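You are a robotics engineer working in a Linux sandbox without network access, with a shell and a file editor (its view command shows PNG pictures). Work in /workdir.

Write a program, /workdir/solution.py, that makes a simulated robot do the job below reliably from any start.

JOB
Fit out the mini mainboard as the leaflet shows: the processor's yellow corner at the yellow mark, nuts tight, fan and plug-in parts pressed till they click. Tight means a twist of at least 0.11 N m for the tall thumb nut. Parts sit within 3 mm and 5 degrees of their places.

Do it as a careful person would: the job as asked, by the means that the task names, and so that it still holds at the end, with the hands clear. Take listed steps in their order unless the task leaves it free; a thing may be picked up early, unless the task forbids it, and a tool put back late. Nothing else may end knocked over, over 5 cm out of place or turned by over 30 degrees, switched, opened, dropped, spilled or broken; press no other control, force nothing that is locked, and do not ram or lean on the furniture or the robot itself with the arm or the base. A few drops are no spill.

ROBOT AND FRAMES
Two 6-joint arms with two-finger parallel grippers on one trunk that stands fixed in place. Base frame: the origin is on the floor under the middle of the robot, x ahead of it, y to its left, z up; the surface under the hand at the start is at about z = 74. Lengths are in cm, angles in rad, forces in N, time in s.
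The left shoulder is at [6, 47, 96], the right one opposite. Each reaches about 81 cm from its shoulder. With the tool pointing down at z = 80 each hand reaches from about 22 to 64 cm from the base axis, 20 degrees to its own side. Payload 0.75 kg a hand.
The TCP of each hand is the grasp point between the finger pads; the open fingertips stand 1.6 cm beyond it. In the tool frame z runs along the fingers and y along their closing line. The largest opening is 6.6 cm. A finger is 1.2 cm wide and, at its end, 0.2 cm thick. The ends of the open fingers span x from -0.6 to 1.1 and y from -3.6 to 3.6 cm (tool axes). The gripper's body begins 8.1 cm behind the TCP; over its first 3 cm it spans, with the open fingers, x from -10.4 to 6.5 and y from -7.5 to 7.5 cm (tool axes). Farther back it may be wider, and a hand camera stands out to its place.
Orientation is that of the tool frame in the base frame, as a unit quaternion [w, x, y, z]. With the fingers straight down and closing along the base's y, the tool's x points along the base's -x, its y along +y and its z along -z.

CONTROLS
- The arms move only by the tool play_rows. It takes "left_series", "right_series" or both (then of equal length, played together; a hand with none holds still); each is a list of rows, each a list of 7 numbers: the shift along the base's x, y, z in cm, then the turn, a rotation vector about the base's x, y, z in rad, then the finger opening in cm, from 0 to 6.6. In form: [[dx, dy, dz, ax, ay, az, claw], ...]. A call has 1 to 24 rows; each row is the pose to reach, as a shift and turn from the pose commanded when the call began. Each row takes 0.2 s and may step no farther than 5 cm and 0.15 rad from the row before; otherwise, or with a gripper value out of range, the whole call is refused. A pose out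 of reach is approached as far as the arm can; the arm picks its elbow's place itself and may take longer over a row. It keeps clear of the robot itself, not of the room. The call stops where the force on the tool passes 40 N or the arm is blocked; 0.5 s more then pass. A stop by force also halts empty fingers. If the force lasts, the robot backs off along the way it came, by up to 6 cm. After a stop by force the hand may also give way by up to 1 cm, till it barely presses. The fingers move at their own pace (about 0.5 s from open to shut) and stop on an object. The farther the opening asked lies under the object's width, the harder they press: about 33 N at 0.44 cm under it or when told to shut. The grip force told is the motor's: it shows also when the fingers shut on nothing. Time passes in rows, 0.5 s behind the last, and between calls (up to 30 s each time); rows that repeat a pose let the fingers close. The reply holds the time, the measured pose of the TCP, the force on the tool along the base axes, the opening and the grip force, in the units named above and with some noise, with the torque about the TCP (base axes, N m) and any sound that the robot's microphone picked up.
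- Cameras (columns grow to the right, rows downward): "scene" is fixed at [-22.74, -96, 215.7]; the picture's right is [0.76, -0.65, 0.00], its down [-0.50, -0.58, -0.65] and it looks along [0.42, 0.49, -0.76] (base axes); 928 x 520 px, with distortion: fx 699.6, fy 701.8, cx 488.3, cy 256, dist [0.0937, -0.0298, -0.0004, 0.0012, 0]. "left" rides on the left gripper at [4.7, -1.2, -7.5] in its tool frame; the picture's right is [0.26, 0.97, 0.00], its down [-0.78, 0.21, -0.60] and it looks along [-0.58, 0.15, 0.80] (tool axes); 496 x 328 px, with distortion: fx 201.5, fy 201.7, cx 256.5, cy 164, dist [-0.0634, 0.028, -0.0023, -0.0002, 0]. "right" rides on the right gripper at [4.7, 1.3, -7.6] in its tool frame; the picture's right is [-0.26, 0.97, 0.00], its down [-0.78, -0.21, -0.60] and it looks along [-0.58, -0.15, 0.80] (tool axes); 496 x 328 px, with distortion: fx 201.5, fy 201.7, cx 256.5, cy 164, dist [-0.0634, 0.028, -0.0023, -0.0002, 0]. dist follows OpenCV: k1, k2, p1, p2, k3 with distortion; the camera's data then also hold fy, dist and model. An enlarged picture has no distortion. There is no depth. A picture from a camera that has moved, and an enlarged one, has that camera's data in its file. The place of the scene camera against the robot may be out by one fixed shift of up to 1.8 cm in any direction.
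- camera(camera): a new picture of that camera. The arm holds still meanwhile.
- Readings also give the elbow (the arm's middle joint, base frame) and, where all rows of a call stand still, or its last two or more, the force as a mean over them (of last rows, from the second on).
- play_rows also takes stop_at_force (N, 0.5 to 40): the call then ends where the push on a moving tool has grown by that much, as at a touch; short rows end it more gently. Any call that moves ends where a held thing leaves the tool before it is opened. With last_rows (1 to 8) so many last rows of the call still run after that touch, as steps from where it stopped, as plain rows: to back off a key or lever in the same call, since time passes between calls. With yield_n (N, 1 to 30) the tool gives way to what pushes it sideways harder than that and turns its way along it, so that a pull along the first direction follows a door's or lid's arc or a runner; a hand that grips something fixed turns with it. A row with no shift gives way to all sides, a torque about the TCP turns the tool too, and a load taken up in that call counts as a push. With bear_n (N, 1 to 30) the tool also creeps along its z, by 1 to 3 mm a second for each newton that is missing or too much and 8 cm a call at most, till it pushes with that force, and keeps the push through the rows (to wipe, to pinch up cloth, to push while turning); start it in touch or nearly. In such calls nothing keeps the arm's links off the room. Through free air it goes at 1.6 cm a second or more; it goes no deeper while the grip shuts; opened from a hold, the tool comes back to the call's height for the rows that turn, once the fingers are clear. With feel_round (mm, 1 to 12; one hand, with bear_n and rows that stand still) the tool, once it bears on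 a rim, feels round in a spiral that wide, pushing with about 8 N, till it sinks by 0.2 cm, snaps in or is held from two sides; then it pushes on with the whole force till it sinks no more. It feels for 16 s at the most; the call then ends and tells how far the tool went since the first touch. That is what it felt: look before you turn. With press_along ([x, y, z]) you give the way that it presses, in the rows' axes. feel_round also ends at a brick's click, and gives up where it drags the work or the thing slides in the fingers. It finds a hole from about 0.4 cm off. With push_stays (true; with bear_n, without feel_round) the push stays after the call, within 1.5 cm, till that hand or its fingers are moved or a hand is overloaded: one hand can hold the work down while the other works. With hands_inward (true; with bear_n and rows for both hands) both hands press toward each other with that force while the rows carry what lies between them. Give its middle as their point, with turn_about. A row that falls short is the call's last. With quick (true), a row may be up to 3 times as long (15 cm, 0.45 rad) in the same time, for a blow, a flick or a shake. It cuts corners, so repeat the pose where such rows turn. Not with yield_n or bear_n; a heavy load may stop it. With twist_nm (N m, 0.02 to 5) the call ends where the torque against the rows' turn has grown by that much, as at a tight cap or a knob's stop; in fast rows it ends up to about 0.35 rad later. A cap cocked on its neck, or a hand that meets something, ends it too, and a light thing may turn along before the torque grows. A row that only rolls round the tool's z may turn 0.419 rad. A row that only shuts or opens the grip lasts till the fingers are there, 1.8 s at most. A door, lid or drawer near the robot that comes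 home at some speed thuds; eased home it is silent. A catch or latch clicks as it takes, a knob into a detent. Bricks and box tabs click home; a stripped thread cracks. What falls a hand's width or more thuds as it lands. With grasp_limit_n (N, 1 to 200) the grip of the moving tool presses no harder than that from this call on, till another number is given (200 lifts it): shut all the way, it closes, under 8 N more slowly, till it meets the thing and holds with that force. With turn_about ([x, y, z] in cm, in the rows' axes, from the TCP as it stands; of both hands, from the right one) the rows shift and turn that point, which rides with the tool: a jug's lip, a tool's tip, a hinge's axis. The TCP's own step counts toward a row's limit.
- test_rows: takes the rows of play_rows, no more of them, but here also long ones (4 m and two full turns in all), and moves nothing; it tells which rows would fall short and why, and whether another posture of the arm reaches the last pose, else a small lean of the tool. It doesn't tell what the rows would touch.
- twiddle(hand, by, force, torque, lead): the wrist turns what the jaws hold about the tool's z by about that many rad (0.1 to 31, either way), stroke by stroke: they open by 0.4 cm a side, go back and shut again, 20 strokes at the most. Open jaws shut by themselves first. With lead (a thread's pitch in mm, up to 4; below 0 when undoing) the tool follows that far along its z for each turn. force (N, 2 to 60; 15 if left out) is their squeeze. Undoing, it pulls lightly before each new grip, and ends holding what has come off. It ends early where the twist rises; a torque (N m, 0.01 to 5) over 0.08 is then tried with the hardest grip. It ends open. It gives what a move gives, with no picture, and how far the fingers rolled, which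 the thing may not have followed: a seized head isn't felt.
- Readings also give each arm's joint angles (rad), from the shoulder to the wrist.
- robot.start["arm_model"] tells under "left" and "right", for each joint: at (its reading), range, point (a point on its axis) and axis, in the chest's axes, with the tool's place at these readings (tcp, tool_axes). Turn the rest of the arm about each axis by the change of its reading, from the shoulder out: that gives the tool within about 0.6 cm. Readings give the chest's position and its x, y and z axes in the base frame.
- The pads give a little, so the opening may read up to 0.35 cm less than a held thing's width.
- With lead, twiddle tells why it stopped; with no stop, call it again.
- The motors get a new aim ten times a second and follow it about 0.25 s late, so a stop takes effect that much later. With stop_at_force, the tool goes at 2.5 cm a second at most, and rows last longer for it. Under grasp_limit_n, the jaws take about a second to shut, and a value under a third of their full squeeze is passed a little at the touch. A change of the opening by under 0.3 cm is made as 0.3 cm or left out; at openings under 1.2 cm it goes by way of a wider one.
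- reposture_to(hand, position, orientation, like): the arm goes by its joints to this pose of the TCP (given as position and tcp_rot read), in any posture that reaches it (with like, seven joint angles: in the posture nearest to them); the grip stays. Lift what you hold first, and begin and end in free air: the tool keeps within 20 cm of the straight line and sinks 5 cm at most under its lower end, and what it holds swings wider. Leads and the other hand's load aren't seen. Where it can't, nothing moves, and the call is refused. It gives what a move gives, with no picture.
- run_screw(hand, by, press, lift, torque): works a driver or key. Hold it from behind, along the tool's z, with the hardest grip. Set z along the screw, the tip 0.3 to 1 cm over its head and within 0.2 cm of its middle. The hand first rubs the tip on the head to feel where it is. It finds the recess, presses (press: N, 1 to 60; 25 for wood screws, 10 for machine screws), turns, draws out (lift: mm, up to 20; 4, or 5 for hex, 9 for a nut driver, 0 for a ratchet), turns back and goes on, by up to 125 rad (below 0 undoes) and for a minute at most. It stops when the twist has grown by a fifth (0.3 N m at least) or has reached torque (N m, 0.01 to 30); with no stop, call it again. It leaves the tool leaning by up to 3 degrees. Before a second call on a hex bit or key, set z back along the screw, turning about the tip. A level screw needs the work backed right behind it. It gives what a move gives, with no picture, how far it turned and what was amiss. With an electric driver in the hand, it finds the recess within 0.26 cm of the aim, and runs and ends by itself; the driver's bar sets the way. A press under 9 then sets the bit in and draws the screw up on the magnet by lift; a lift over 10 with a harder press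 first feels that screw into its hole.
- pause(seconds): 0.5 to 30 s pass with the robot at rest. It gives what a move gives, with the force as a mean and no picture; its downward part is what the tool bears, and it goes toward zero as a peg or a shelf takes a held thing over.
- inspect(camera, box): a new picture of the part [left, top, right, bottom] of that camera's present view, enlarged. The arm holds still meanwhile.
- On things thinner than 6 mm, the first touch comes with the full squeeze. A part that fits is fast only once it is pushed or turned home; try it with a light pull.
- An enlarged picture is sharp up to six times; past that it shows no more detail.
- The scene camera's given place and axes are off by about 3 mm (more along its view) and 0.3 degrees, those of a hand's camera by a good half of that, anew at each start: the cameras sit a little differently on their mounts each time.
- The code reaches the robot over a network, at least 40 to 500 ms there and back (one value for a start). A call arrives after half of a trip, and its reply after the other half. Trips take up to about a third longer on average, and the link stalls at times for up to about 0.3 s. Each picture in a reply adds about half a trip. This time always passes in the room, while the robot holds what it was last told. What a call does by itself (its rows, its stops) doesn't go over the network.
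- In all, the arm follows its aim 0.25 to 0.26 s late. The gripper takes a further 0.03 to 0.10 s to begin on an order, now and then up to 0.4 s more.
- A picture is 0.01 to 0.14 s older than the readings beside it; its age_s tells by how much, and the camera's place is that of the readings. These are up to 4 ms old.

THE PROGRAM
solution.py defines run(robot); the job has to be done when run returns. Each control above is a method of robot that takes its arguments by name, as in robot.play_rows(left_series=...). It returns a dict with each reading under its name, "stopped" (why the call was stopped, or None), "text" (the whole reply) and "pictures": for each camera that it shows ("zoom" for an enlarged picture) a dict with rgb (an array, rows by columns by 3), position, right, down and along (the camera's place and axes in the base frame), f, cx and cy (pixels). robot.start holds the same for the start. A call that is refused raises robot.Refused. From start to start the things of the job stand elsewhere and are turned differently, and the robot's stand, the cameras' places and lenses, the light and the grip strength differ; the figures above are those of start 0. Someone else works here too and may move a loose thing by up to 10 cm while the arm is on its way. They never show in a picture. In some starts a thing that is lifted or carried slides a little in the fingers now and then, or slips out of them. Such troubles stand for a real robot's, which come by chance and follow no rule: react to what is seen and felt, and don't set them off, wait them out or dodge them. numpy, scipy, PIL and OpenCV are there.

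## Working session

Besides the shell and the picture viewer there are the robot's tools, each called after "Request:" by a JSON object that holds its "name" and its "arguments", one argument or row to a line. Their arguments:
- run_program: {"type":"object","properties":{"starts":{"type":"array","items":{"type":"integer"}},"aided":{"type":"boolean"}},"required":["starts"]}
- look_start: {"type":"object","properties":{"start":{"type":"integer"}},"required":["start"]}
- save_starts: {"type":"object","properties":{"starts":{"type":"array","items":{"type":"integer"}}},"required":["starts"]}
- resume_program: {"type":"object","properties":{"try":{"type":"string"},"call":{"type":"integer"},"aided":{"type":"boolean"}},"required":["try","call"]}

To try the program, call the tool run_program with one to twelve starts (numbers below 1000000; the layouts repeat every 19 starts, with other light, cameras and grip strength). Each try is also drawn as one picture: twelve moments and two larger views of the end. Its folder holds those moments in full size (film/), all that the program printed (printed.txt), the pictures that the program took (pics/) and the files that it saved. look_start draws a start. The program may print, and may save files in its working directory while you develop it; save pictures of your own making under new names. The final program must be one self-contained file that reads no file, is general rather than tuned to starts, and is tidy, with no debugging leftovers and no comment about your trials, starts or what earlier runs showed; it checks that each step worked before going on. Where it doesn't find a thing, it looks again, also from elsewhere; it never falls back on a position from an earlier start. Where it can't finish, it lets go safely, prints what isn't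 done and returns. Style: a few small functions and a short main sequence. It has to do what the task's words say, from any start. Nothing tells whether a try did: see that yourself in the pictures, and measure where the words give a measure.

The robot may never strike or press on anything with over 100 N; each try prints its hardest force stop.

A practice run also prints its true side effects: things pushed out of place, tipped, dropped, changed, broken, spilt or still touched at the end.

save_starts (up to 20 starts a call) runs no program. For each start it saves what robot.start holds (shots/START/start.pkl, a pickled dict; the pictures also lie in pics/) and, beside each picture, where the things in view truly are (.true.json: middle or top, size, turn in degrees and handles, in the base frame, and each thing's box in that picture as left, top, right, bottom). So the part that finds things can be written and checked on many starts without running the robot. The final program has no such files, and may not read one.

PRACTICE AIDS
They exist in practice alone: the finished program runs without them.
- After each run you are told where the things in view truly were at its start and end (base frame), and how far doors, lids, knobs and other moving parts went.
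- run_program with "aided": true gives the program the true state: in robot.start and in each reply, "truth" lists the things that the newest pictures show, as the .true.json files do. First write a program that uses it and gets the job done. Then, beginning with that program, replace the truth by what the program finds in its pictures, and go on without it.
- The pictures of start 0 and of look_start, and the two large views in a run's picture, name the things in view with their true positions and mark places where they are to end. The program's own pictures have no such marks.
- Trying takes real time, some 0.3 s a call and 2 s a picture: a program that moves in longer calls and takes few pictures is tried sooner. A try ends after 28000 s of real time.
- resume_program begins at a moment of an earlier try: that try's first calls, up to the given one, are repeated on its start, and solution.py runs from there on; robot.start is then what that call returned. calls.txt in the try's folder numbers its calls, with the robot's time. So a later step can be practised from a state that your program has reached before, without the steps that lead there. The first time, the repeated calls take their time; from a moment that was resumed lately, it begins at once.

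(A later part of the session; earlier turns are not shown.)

```bash
cd /workdir && cat build.py && wc src/*.py && cat src/1_geometry.py src/2_vision.py
```

```text
import sys,glob
parts=[open(f).read() for f in sorted(glob.glob('/workdir/src/[0-9]*.py'))]
core=''.join(p.rstrip('\n')+'\n\n\n' for p in parts).rstrip('\n')+'\n'
open('/workdir/core.py','w').write(core)
extra=''.join('\n\n'+open(f).read() for f in (['/workdir/devkit.py']+sys.argv[1:] if sys.argv[1:] else []))
open('/workdir/solution.py','w').write(core+extra)
  109   511  3471 src/1_geometry.py
  189  1320  9843 src/2_vision.py
   83   918  5419 src/3_shapes.py
  143   921  7205 src/4_hand.py
   37   208  1665 src/5_calibrate.py
  100   646  5247 src/6_find.py
  661  4524 32850 total
import cv2
import numpy as np
from scipy.optimize import least_squares
from scipy.spatial import ConvexHull
from scipy.spatial.transform import Rotation

X, Y, Z = np.eye(3)


def unit(v):
    return v / (np.linalg.norm(v, axis=-1, keepdims=True) + 1e-12)


def pose(at=(0, 0, 0), turn=(0, 0, 0)):
    T = np.eye(4)
    T[:3, 3] = at
    T[:3, :3] = turn if np.ndim(turn) == 2 else Rotation.from_rotvec(turn).as_matrix()
    return T


def inv(T):
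    return pose(-T[:3, 3] @ T[:3, :3], T[:3, :3].T)


def apply(T, points):
    return points @ T[:3, :3].T + T[:3, 3]


def offset(A, B):
    """Shift and turn that lead from pose A to pose B, in A's axes."""
    D = inv(A) @ B
    return np.r_[D[:3, 3], Rotation.from_matrix(D[:3, :3]).as_rotvec()]


def nudged(T, d):
    return T @ pose(d[:3], d[3:6])


def shifted(T, by):
    return pose(by) @ T


def spin(axis, angle):
    K, angle = np.cross(np.eye(3), axis), np.asarray(angle)[..., None, None]
    return np.eye(3) + np.sin(angle) * K + (1 - np.cos(angle)) * (K @ K)


def turns(count, fold=1):
    return np.array([pose(turn=Z * 2 * np.pi / fold * k / count) for k in range(count)])


def spread_about(T, pivot, shift, turn):
    """The doubt about pose T, if it may be shifted along and turned about the axes of `pivot`."""
    A = inv(T) @ pivot
    R = A[:3, :3]
    return np.block([[R * shift, np.cross(A[:3, 3], R.T).T * turn], [R * 0, R * turn]])


def corners(solids, T=np.eye(4)):
    return apply(T, np.vstack([solid.corners for solid in solids]))


def middle(solids, T=np.eye(4)):
    points = corners(solids)
    return apply(T, (points.min(0) + points.max(0)) / 2)


def grid(*axes):
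    return np.stack(np.meshgrid(*axes, indexing='ij'), -1)


class Solid:
    """A convex body. Its colour is relative to the bench; None marks one that only hides things."""

    def __init__(self, corners, colour=None, sides=None):
        self.corners = np.array(corners, float)
        self.colour, self.sides = colour, sides
        hull = ConvexHull(self.corners)
        self.planes = np.unique(hull.equations.round(6), axis=0)
        edges = [(*np.delete(tri, k), i, j) for i, tri in enumerate(hull.simplices)
                 for k, j in enumerate(hull.neighbors[i])
                 if j > i and hull.equations[i, :3] @ hull.equations[j, :3] < 0.9999]
        a, b, i, j = np.array(edges).T
        self.ends = np.sort([a, b], axis=0).T
        self.faces = np.stack([hull.equations[i, :3], hull.equations[j, :3]], 1)
        self.middle = self.corners.mean(0)
        self.radius = np.linalg.norm(self.corners - self.middle, axis=1).max()


def prism(outline, z0, z1, *colours):
    return Solid([(x, y, z) for z in (z0, z1) for x, y in outline], *colours)


def box(x, y, half_x, half_y, z0, z1, *colours, cut=0):
    corner = [(half_x, half_y - cut), (half_x - cut, half_y)][:2 if cut else 1]
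    return prism([(x + i * a, y + j * b) for a, b in corner for i in (-1, 1) for j in (-1, 1)], z0, z1, *colours)


def drum(x, y, radius, z0, z1, *colours, n=20):
    a = np.arange(n) * 2 * np.pi / n
    r = radius * 2 / (1 + np.cos(np.pi / n))
    return prism(np.c_[x + r * np.cos(a), y + r * np.sin(a)], z0, z1, *colours)


def rim(x, y, half_x, half_y, wall, z0, z1, *colours):
    return [box(x + s * (half_x + wall / 2), y, wall / 2, half_y + wall, z0, z1, *colours) for s in (-1, 1)] + \
           [box(x, y + s * (half_y + wall / 2), half_x + wall, wall / 2, z0, z1, *colours) for s in (-1, 1)]


class View:
    """An undistorted picture with the pose of its camera."""

    def __init__(self, picture, T, white=(150, 150, 150)):
        self.rgb = picture['rgb'].astype(np.float32) / np.float32(white)
        self.f, self.centre = picture['f'], np.array([picture['cx'], picture['cy']]) - 0.5
        self.size = np.array(self.rgb.shape[1::-1])
        self.T = T
        self.covers = []

    def project(self, points):
        p = apply(inv(self.T), points)
        return p[..., :2] / np.maximum(p[..., 2:], 0.01) * self.f + self.centre

    def rays(self, pixels):
        return unit(np.c_[(pixels - self.centre) / self.f, np.ones(len(pixels))]) @ self.T[:3, :3].T

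    def inside(self, pixels, margin=0):
        return ((pixels >= margin) & (pixels <= self.size - 1 - margin)).all(-1)

    def shows(self, points):
        return self.inside(self.project(points), 2)

    def sharpness(self, point):
        """Pixels per cm at a point, less near the picture's edge, and none where a finger hides it."""
        pixel, distance = self.project(point), np.linalg.norm(point - self.T[:3, 3])
        margin = min(*pixel, *(self.size - pixel)) * distance / self.f
        if margin < 0 or trace(self, pixel[None], self.covers)[0][0] < distance:
            return 0
        return self.f / distance * min(1, .2 + margin / 4)

    def colours(self, pixels):
        return cv2.remap(self.rgb, pixels.astype(np.float32), None, cv2.INTER_LINEAR, borderMode=cv2.BORDER_REPLICATE)


def trace(view, pixels, scene):
    """Distance, expected colour (nan if unknown) and surface normal along the pixels' rays."""
    rays = view.rays(pixels)
    far = np.full(len(rays), np.inf)
    colour, normal = np.full((len(rays), 3), np.nan), np.zeros((len(rays), 3))
    for solids, T in scene:
        eye, ways = apply(inv(T), view.T[:3, 3]), rays @ T[:3, :3]
        for solid in solids:
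            to = solid.middle - eye
            near = np.flatnonzero((ways @ to) ** 2 > to @ to - solid.radius ** 2)
            if not len(near):
                continue
            slope = ways[near] @ solid.planes[:, :3].T
            t = -(solid.planes[:, :3] @ eye + solid.planes[:, 3]) / (slope + 1e-12)
            entry = np.where(slope < 0, t, -np.inf)
            face, first = entry.argmax(1), entry.max(1)
            hit = (first > 0) & (first < np.where(slope < 0, np.inf, t).min(1)) & (first < far[near])
            near, faces = near[hit], solid.planes[face[hit], :3] @ T[:3, :3].T
            far[near], normal[near] = first[hit], faces
            colour[near] = shade(solid, faces)
    return far, colour, normal


def shade(solid, normals):
    if solid.colour is None:
        return np.nan
    top = np.clip(normals[:, 2:], 0, 1)
    side = 0.7 * np.array(solid.colour) if solid.sides is None else np.array(solid.sides)
    return np.where(top > 0.95, solid.colour, top * solid.colour + (1 - top) * side)


def outline(view, solids, T, around):
    """Points on the visible edges of a thing, their normals in the picture and the colours on both sides."""
    eye = apply(inv(T), view.T[:3, 3])
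    rows = []
    for k, solid in enumerate(solids):
        a, b = solid.corners[solid.ends.T]
        facing = np.einsum('eij,ej->ei', solid.faces, eye - a) > 0
        sharp = (solid.faces[:, 0] * solid.faces[:, 1]).sum(1) < 0.6
        shown = np.flatnonzero((facing[:, 0] != facing[:, 1]) | facing.all(1) & sharp)
        step = 4 * np.linalg.norm(eye - solid.middle) / view.f
        count = np.ceil(np.linalg.norm(b - a, axis=1)[shown] / step).astype(int)
        edge = np.repeat(shown, count)
        part = np.concatenate([(np.arange(n) + 0.5) / n for n in count] + [[]])[:, None]
        rows.append(np.c_[a[edge] + part * (b - a)[edge], unit(b - a)[edge], edge * 0 + k, solid.ends[edge], part])
    rows = np.vstack(rows)
    rows = rows[view.inside(view.project(apply(T, rows[:, :3])), 4)]
    points = apply(T, rows[:, :3])
    pixels = view.project(points)
    along = unit(view.project(apply(T, rows[:, :3] + 0.01 * rows[:, 3:6])) - pixels)
    across = along[:, ::-1] * (1, -1)
    probes = pixels + np.array([-0.1, 0.1, -1.5, 1.5])[:, None, None] * across
    far, colour, normal = trace(view, probes.reshape(-1, 2), [(solids, T), *around, *view.covers])
    far, colour, normal = far.reshape(4, -1), colour.reshape(4, -1, 3), normal.reshape(4, -1, 3)
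    depth = np.linalg.norm(points - view.T[:3, 3], axis=1)
    seen = np.abs(far[:2] - depth).min(0) < 0.03
    seen &= far[:2].min(0) > depth - 0.03
    clean = (np.abs(colour[:2] - colour[2:]).max((0, 2)) < 0.08)
    keep = seen & clean & (np.linalg.norm(colour[3] - colour[2], axis=1) > 0.1)
    return rows[keep], pixels[keep], across[keep], colour[2][keep], colour[3][keep]


def edge_scores(view, pixels, across, before, after, reach):
    """How well the picture matches each expected colour step, at shifts of -reach..reach pixels."""
    shifts = np.arange(-reach - 3, reach + 3.1, 0.5)
    lines = pixels[:, None] + shifts[:, None] * across[:, None]
    aside = across[:, None, ::-1] * (1, -1)
    line = sum(view.colours(lines + s * aside) for s in (-1.2, 0, 1.2)) / 3
    step = (after - before)[:, None]
    size = np.linalg.norm(step, axis=2)
    slope = ((line[:, 8:-4] - line[:, 4:-8]) * step).sum(2) / size
    miss = mismatch(line[:, 1:-11], before[:, None]) + mismatch(line[:, 11:-1], after[:, None])
    strength = np.maximum(slope, 0) / (0.3 * size + 0.05)
    return strength / (1 + strength) * 2 / (1 + miss) * view.inside(lines[:, 6:-6], 2), slope


def mismatch(seen, expected):
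    """Squared colour distance that forgives brightness more than hue."""
    d = np.log((seen + 0.15) / (expected + 0.15))
    light = d.mean(-1)
    return (light / 0.55) ** 2 + (((d - light[..., None]) / 0.35) ** 2).sum(-1)


def motion(view, T, points, across):
    """Pixels across each edge per unit of the thing's own shift and turn."""
    here = view.project(apply(T, points))
    return np.stack([((view.project(apply(nudged(T, d), points)) - here) * across).sum(1)
                     for d in np.eye(6) * 1e-4], 1) * 1e4


def peaks(score, slope, reach):
    """Sub-pixel places of the edges along each line, with their scores."""
    left, mid, right = slope[:, :-2], slope[:, 1:-1], slope[:, 2:]
    top = (mid > left) & (mid >= right)
    place = np.arange(-reach + 0.5, reach, 0.5) + 0.25 * (right - left) / np.where(top, 2 * mid - left - right, 1)
    return np.where(top, place, 0), np.where(top, score[:, 1:-1], 0)


def reliance(view, T, rows, across):
    """Weights of edge points. Those on one side of one solid share their error, so they share one vote."""
    group = rows[:, 6].astype(int) * 4 + np.rint(np.arctan2(*across.T) * 4 / np.pi).astype(int) % 4
    distance = np.linalg.norm(apply(T, rows[:, :3]) - view.T[:3, 3], axis=1)
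    return 2 / (np.bincount(group)[group] + 12) / (.4 ** 2 + (.012 * view.f / distance) ** 2)


def fit(solids, start, spread, views, around=(), rounds=4):
    """Fits a thing's pose to its edges. `spread` (6 x n) spans the doubt about `start`, in its own axes.

    Gives the pose and the share of its edges that were found."""
    spread = np.diag(spread) if np.ndim(spread) == 1 else spread
    n = spread.shape[1]
    state, share = np.zeros(n), 0
    for turn in range(rounds):
        T = nudged(start, spread @ state)
        edges = [(view, *outline(view, solids or view.shape, T, around)) for view in views]
        edges = [e for e in edges if len(e[1])]
        if sum(len(e[1]) for e in edges) < 12:
            return T, 0
        J = np.vstack([motion(view, T, rows[:, :3], across) for view, rows, _, across, *_ in edges]) @ spread
        trust = np.concatenate([reliance(view, T, rows, across) for view, rows, _, across, *_ in edges])
        width = 0.35 ** turn
        reach = int(np.clip(3 * width * np.percentile(np.linalg.norm(J, axis=1), 80), 4, 60))
        score, slope = map(np.vstack, zip(*[edge_scores(e[0], *e[2:], reach) for e in edges]))
        move = search(score, J, trust, state, width, reach) if turn < rounds - 1 else np.zeros(n)
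        place, worth = peaks(score, slope, reach)
        for tolerance in (3, 2, 1.5, 1.5, 1.2, 1.2):
            miss = place - (J @ move)[:, None]
            weight = worth / (1 + (miss / tolerance) ** 2) ** 2
            best = np.arange(len(J)), weight.argmax(1)
            weight, miss = weight[best] * trust, miss[best]
            move += np.linalg.solve(J.T @ (J * weight[:, None]) + np.eye(n), J.T @ (weight * miss) - state - move)
        state = state + move
        share = np.average((np.abs(miss) < 1.5) & (worth[best] > 0.25), weights=trust)
    return nudged(start, spread @ state), share


def search(score, J, trust, state, width, reach):
    """The move that lays most edge points on matching steps, by ever narrower random sampling."""
    chance = np.random.default_rng(0)
    some = chance.choice(len(J), 300, p=trust / trust.sum())
    score, J = score[some], J[some]
    score = cv2.dilate(score.astype(np.float32), np.ones((1, 3)))
    moves = chance.normal(size=(1500, len(state))) * width
    moves[0] = 0
    for blur in (reach / 6, reach / 12, reach / 24, 0.3):
        soft = cv2.GaussianBlur(score, (0, 1), 2 * max(blur, 0.3), borderType=cv2.BORDER_CONSTANT)
        columns = np.clip(np.rint((moves @ J.T + reach) * 2).astype(int), 0, score.shape[1] - 1)
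        worth = soft[np.arange(len(J)), columns].mean(1)
        worth *= 1 - 0.008 * ((state + moves) ** 2).sum(1)
        elite = moves[np.argsort(-worth)[:30]]
        sharpness = J.T @ J / len(J) / max(blur, 0.5) ** 2 + np.eye(len(state)) * 4 / width ** 2
        jumps = chance.normal(size=(900, len(state))) @ np.linalg.cholesky(np.linalg.inv(sharpness)).T
        moves = np.vstack([elite, np.repeat(elite, 30, 0) + jumps])
    return elite[0]
```

```bash
cd /workdir && cat src/3_shapes.py src/4_hand.py
```

```text
TABLE = 74.0
GREEN, WHITE, DARK, BLACK = (.41, .6, .47), (1.42, 1.39, 1.37), (.44, .45, .46), (.2, .2, .2)
YELLOW, METAL, DULL = (1.5, 1.35, .6), (1.15, 1.13, 1.1), (.62, .62, .62)
WOOD, DARK_WOOD = ((1.2, .93, .63), (.62, .47, .33)), ((.92, .72, .5), (.6, .43, .27))
CORNERS = [(-1, -1), (-1, 1), (1, 1), (1, -1)]
SOCKET = np.array([-2.2, 1.2])
STUDS = [SOCKET + 3.75 * np.array(corner) for corner in CORNERS]
SLOTS = (5., 7.3)


def mark(x, y, leg, z):
    return prism([(x, y), (x + leg, y), (x, y + leg)], z, z + .005, YELLOW)


def board_shape():
    z, mirror, plastic = 1.36, (.22, .37, .29), (.33, .33, .34)
    shape = [box(0, 0, 9.29, 9.29, 0, .57, DARK, (.28, .28, .28), cut=.3), box(0, 0, 8.48, 8.48, 1.15, z, GREEN, cut=.1),
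             mark(-5.3, -1.15, .92, z), box(5.9, -7.75, 1.5, .45, z, 2.43, WHITE, DULL),
             box(*SOCKET, 1.92, 1.92, z, 1.5, WHITE), box(*SOCKET, 1.745, 1.745, z, 1.505, (1.05, .88, .42)),
             *rim(*SOCKET, 1.92, 1.92, .2, z, 1.69, WHITE, (.75, .75, .75)),
             box(2.6, -6.2, 1.54, 1.54, z, 1.745, WHITE, DULL), box(-7.2, 1.2, 1.04, 1.64, z, 1.74, plastic, BLACK),
             box(-3.6, -6.2, 4.23, 1.33, z, 1.75, plastic, BLACK)]
    for x in SLOTS:
        shape += [box(x, .8, .34, 6.7, z, 2.01, (.3, .3, .3), (.13, .13, .13))]
        shape += [box(x, .8 + end, .335, .245, z, 2.24, WHITE, DULL) for end in (-6.945, 6.945)]
    for x, half, top in (-6.6, .79, 2.72), (-4.5, .74, 2.82), (-2.4, .79, 2.02), (-.21, .73, 2.82), (1.99, .58, 2.32):
        shape += [box(x, 7.65, half, .84, z, top, METAL, mirror)]
    shape += [drum(-4.39 + .8 * k, 5.79, .27, z, 2.16, METAL, mirror, n=10) for k in range(6)]
    shape += [drum(8 * i, 8 * j, .24, z, 1.54, METAL, n=10) for i, j in CORNERS]
    return shape + [drum(*stud, .2, z, 3.88, METAL, DULL, n=10) for stud in STUDS]


def cooler_shape():
    shape = [box(0, 0, 2.7, 2.58, .46, .8, DULL, DULL), box(0, 0, 1.5, 1.5, 0, .46)]
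    shape += [box(x, 0, .07, 2.58, .8, 2.79, METAL, (.55, .55, .55)) for x in np.linspace(-2.63, 2.63, 14)]
    for i, j in CORNERS:
        x, y = (i + j) / 2, (i - j) / 2
        shape += [box(2.65 * x, 2.65 * y, .09 + 1.3 * abs(y), .09 + 1.3 * abs(x), 2.4, 3.02, METAL, DULL),
                  drum(3.75 * i, 3.75 * j, .69, .46, .62, METAL, DULL),
                  drum(3.75 * i, 3.75 * j, .25, .62, .625, (.4, .4, .4), n=12),
                  prism([(i * (a + s), j * (a - s)) for a in (2, 3.45) for s in (-.34, .34)], .46, .619, METAL, DULL)]
    return shape


def finger_shape(width, grow=0, colour=(.18, .18, .18)):
    """Both fingers in the tool frame; `grow` thickens them."""
    levels = [(1.44 + grow, .5, 0, .18), (-3.7, 1.9, .48, 2.45), (-4.5, 2.7, .72, 2.64), (-5.25, 2.75, .72, 2.64),
              (-7.4, 1.8, .95, 2.6)]
    rings = [[(i * (half + grow), y + width / 2, z) for i in (-1, 1) for y in (inner - grow, outer + grow)]
             for z, half, inner, outer in levels]
    return [Solid(apply(FINGERS, np.vstack(part) * (1, side, 1)), shade, shade)
            for part, shade in ((rings[:2], colour), (rings[1:], None)) for side in (-1, 1)]


FINGERS = pose((.27, 0, .2), Y * .063)
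BENCH = ([box(0, 0, 300, 300, -2, -.5, (1, 1, 1))], pose(Z * TABLE))
TABLE_DEPTH, TABLE_HALF = 49.2, 49.2
BOARD = board_shape()
SHAPES = {
    'processor': [box(0, 0, 1.88, 1.88, 0, .135, (.38, .63, .46)),
                  box(0, 0, 1.58, 1.58, .135, .58, (1.3, 1.28, 1.25), (.45, .6, .5), cut=.11), mark(-1.425, -1.425, 1.275, .58)],
    'heat sink': [box(0, 0, 1.3, 1.3, 0, .5, (.7, .5, .15), (.5, .38, .14))]
    + [box(x, 0, .06, 1.3, .5, 1.69, (1.15, .9, .33), (.5, .35, .1)) for x in np.linspace(-1.24, 1.24, 9)],
    'drive': [box(0, 0, 3.99, 1.09, 0, .35, (.18, .28, .23)), box(0, 0, 3.76, 1.1, .35, .7, (.1, .2, .48), (.2, .3, .55))]
    + [box(0, y, 3.76, .06, .7, 1.2, (.38, .55, .96), (.15, .27, .55)) for y in np.linspace(-1.04, 1.04, 7)],
    'radio': [box(0, 0, .8, 1.4, 0, .6, (.66, .5, .9), (.38, .29, .52)),
              box(0, 0, .7, 1.1, .6, 1.25, (.66, .5, .9), (.38, .29, .52)), box(0, 0, .5, .81, 1.25, 1.255, (1.28,) * 3)],
    'spacer': [drum(0, 0, .615, 0, 1.2, (1.42, .87, .48), (.8, .45, .25)),
               drum(0, 0, .24, -.005, 1.205, (.48, .2, .08), (.48, .2, .08), n=12)],
    'cooler': cooler_shape(),
    'nut': [drum(0, 0, .54, 0, 2.1, (.27, .27, .29), BLACK), drum(0, 0, .985, 2.1, 3.3, (.33, .34, .38), BLACK)],
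    'fan': [box(0, 0, 2.5, 2.5, 0, 1.2, (.38, .38, .39), (.25, .25, .26), cut=.25), drum(0, 0, 2.3, 1.2, 1.205),
            drum(0, 0, .85, 1.2, 1.21, (1.25, 1.25, 1.25))]
    + [drum(2.065 * i, 2.065 * j, .155, 1.2, 1.205, (.09, .09, .09), n=10) for i, j in CORNERS],
    'memory': [Solid([(i * x, j * y, z) for x, y, z in ((.34, 6.35, .68), (.34, 6.35, 3.1), (.2, 6.15, 3.3)) for i, j in CORNERS],
                     (1., .3, .35), (.52, .14, .15)), box(0, 0, .07, 6.65, 0, .68, (1., .8, .4))],
    'board': BOARD,
    'leaflet': [Solid([(x, y, z) for y in (-20.9, 20.9) for x, z in ((0, 0), (15.2, 26.4), (18.6, 0))], WHITE, WHITE)],
    'memory rack': [box(0, 0, 3.24, 5.7, 0, .55, *DARK_WOOD)]
    + [box(2.1 * i, 4.45 * j, .6, .9, .55, 1.2, *DARK_WOOD) for i, j in CORNERS],
    'peg rack': [box(0, 0, 1.42, 8.83, 0, .74, *WOOD)] + [drum(0, y, .18, .74, 1.85, *WOOD, n=8) for y in (-7.2, -2.4, 2.4, 7.2)],
    'stand': [box(0, 0, 2.5, 2.5, 0, .5, *WOOD), box(0, 0, 1.2, 1.2, .5, 1.4, *WOOD)],
}
SHOULDERS = {'left': np.array([6, 47, 96.]), 'right': np.array([6, -47, 96.])}
UPPER_ARM, FOREARM, WRIST = np.array([5.955, 0, 30]), 30, 19.98
OPEN = 6.6


def forward(side, q):
    """Tool poses for one or many sets of six joint angles."""
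    R = spin(Z, q[..., 0]) @ spin(Y, q[..., 1])
    elbow = SHOULDERS[side] + R @ UPPER_ARM
    R = R @ spin(Y, q[..., 2] - np.pi / 2)
    T = np.zeros(q.shape[:-1] + (4, 4)) + np.eye(4)
    T[..., :3, :3] = R @ spin(X, q[..., 3]) @ spin(Y, q[..., 4]) @ spin(X, q[..., 5]) @ spin(Y, np.pi / 2)
    T[..., :3, 3] = elbow + FOREARM * R[..., 0] + WRIST * T[..., :3, 2]
    return T


def inverse(side, T):
    """Joint angles for one or many tool poses."""
    x, y, z = (T[..., :3, 3] - WRIST * T[..., :3, 2] - SHOULDERS[side]).T
    out, upper, crook = np.hypot(x, y), np.linalg.norm(UPPER_ARM), np.arctan2(UPPER_ARM[0], UPPER_ARM[2])
    bend = np.arccos(np.clip((out ** 2 + z ** 2 - upper ** 2 - FOREARM ** 2) / (2 * upper * FOREARM), -1, 1))
    swing = np.arctan2(y, x)
    lift = np.arctan2(out, z) - np.arctan2(FOREARM * np.sin(bend), upper + FOREARM * np.cos(bend)) - crook
    M = spin(Y, np.pi / 2 - lift - bend - crook) @ spin(Z, -swing) @ T[..., :3, :3] @ spin(Y, -np.pi / 2)
    return np.stack([swing, lift, bend + crook, np.arctan2(M[..., 1, 0], -M[..., 2, 0]),
                     np.arccos(np.clip(M[..., 0, 0], -1, 1)), np.arctan2(M[..., 0, 1], M[..., 0, 2])], -1)


def lag(q, way):
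    """How far the soft joints rest behind their command, after moving in the given directions."""
    load, lean = np.sin(q[1] + .196), np.cos(q[1] + q[2] + q[4] - np.pi / 2)
    return (way * (5, 6.3 + 10.4 * load, 8, 3, 1.7, 5) - np.array([0, 7.1 + 19.6 * load, 10, 0, 6 * lean, 0])) / 1000


def upright(at, yaw=0., lean=0.):
    """A tool pose that points down and leans towards the direction `yaw`."""
    return pose(at, spin(Z, yaw) @ spin(Y, np.pi - lean))


def camera_pose(picture):
    axes = np.array([picture['right'], picture['down'], picture['along']]).T
    return pose(picture['position'], Rotation.from_matrix(axes).as_matrix())


class Hand:
    """One arm with its gripper and camera. Poses are true ones; `offsets` leads from the motors' readings to them."""

    def __init__(self, robot, side):
        self.robot, self.side = robot, side
        self.offsets, self.opening, self.white = np.zeros(6), OPEN, np.array([150., 150., 150.])
        self.sign = np.sign(SHOULDERS[side][1])
        self.note(robot.start)
        self.lens = robot.start['pictures'][side]
        self.given_mount = self.mount = inv(self.read) @ camera_pose(self.lens)
        self.aim, self.wanted = self.read, self.q

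    def note(self, reply):
        w, x, y, z = reply[self.side + '_tcp_rot']
        self.read = pose(reply[self.side + '_position'], Rotation.from_quat([x, y, z, w]).as_matrix())
        self.q = inverse(self.side, self.read)
        self.width, self.reply = reply[self.side + '_width'], reply
        self.force = np.array(reply.get(self.side + '_mean force', reply[self.side + '_force']))

    def true(self, q):
        return forward(self.side, q + self.offsets)

    def joints(self, T):
        return inverse(self.side, T) - self.offsets

    @property
    def pose(self):
        return self.true(self.q)

    def play(self, path, **how):
        """Follows joint angles, one set a row, and makes up for the joints' lag. Tells whether it was stopped."""
        behind = [self.q, self.q, *path]
        aims = [forward(self.side, q + lag(q, np.clip((q - old) / .003, -1, 1))) for q, old in zip(path, behind)]
        rows = []
        for old, new in zip([self.aim, *aims], aims):
            d = offset(old, new)
            n = int(max(np.linalg.norm(d[:3]) / 4.8, np.linalg.norm(d[3:]) / .145)) + 1
            rows += [nudged(old, d * k / n) for k in range(1, n + 1)]
        self.wanted = path[-1]
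        return any(self.send(rows[first:first + 24], **how) for first in range(0, len(rows), 24))

    def send(self, aims, **how):
        rows = [[*(T[:3, 3] - self.aim[:3, 3]), *Rotation.from_matrix(T[:3, :3] @ self.aim[:3, :3].T).as_rotvec(),
                 self.opening] for T in aims]
        self.note(self.robot.play_rows(**{self.side + '_series': np.round(rows, 5).tolist()}, **how))
        if not self.reply['stopped']:
            self.aim = aims[-1]
            return False
        d = offset(self.aim, aims[-1])
        part = offset(self.aim, self.read)[:3] @ d[:3] / (d[:3] @ d[:3] + 1e-9)
        self.aim = nudged(self.aim, d * part) if "row's line" in self.reply['text'] else self.read
        self.wanted = self.q
        return True

    def go(self, T, step=2.5, **how):
        """Moves the tool along a straight line."""
        start = self.true(self.wanted)
        d = offset(start, T)
        n = int(max(np.linalg.norm(d[:3]) / step, np.linalg.norm(d[3:]) / .09)) + 1
        return self.play([self.joints(nudged(start, d * k / n)) for k in range(1, n + 1)], **how)

    def swing(self, T):
        """Moves by the joints; afterwards the commanded pose is known exactly."""
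        self.wanted = self.joints(T)
        self.aim = forward(self.side, self.wanted + lag(self.wanted, np.sign(self.wanted - self.q)))
        x, y, z, w = Rotation.from_matrix(self.aim[:3, :3]).as_quat()
        like = np.insert(self.wanted * ((-1, 1, 1, -1, 1, -1) if self.side == 'left' else 1), 2, 0)
        self.note(self.robot.reposture_to(hand=self.side, position=self.aim[:3, 3].tolist(), orientation=[w, x, y, z],
                                          like=like.tolist()))

    def grip(self, opening, **how):
        self.opening = float(np.clip(opening, 0, OPEN))
        self.send([self.aim] * 3, **how)

    def look(self, points):
        """A view from the hand's camera, enlarged to frame the given points."""
        size = np.array(self.lens['rgb'].shape[1::-1])
        p = apply(inv(self.pose @ self.mount), points)
        p = np.clip(p[:, :2] / np.maximum(p[:, 2:], .1), -1.3, 1.3)
        square = (p ** 2).sum(1, keepdims=True)
        p = p * (1 + self.lens['dist'][0] * square + self.lens['dist'][1] * square ** 2)
        p = p * self.lens['f'] + (self.lens['cx'], self.lens['cy'])
        span = np.clip((np.ptp(p, axis=0) / size).max() * 1.1, 1 / 6, 1)
        return self.snap(np.clip((p.min(0) + p.max(0)) / 2 / size - span / 2, 0, 1 - span), span)

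    def snap(self, corner=(0, 0), span=1.):
        """A view of a part of the camera's field, given in fractions of it."""
        size = np.array(self.lens['rgb'].shape[1::-1])
        frame = [int(v) for v in (*size * corner, *size * np.add(corner, span))]
        picture = self.robot.inspect(camera=self.side, box=frame)['pictures']['zoom']
        self.q = inverse(self.side, camera_pose(picture) @ inv(self.given_mount))
        view = View(picture, None, self.white)
        view.hand, view.q, view.width = self, self.q, self.width
        return self.placed(view)

    def placed(self, view):
        """Sets the pose of one of this hand's views by what is known about the arm now."""
        view.T, view.covers = self.true(view.q) @ self.mount, [(finger_shape(view.width, .08, None), self.true(view.q))]
        return view
```

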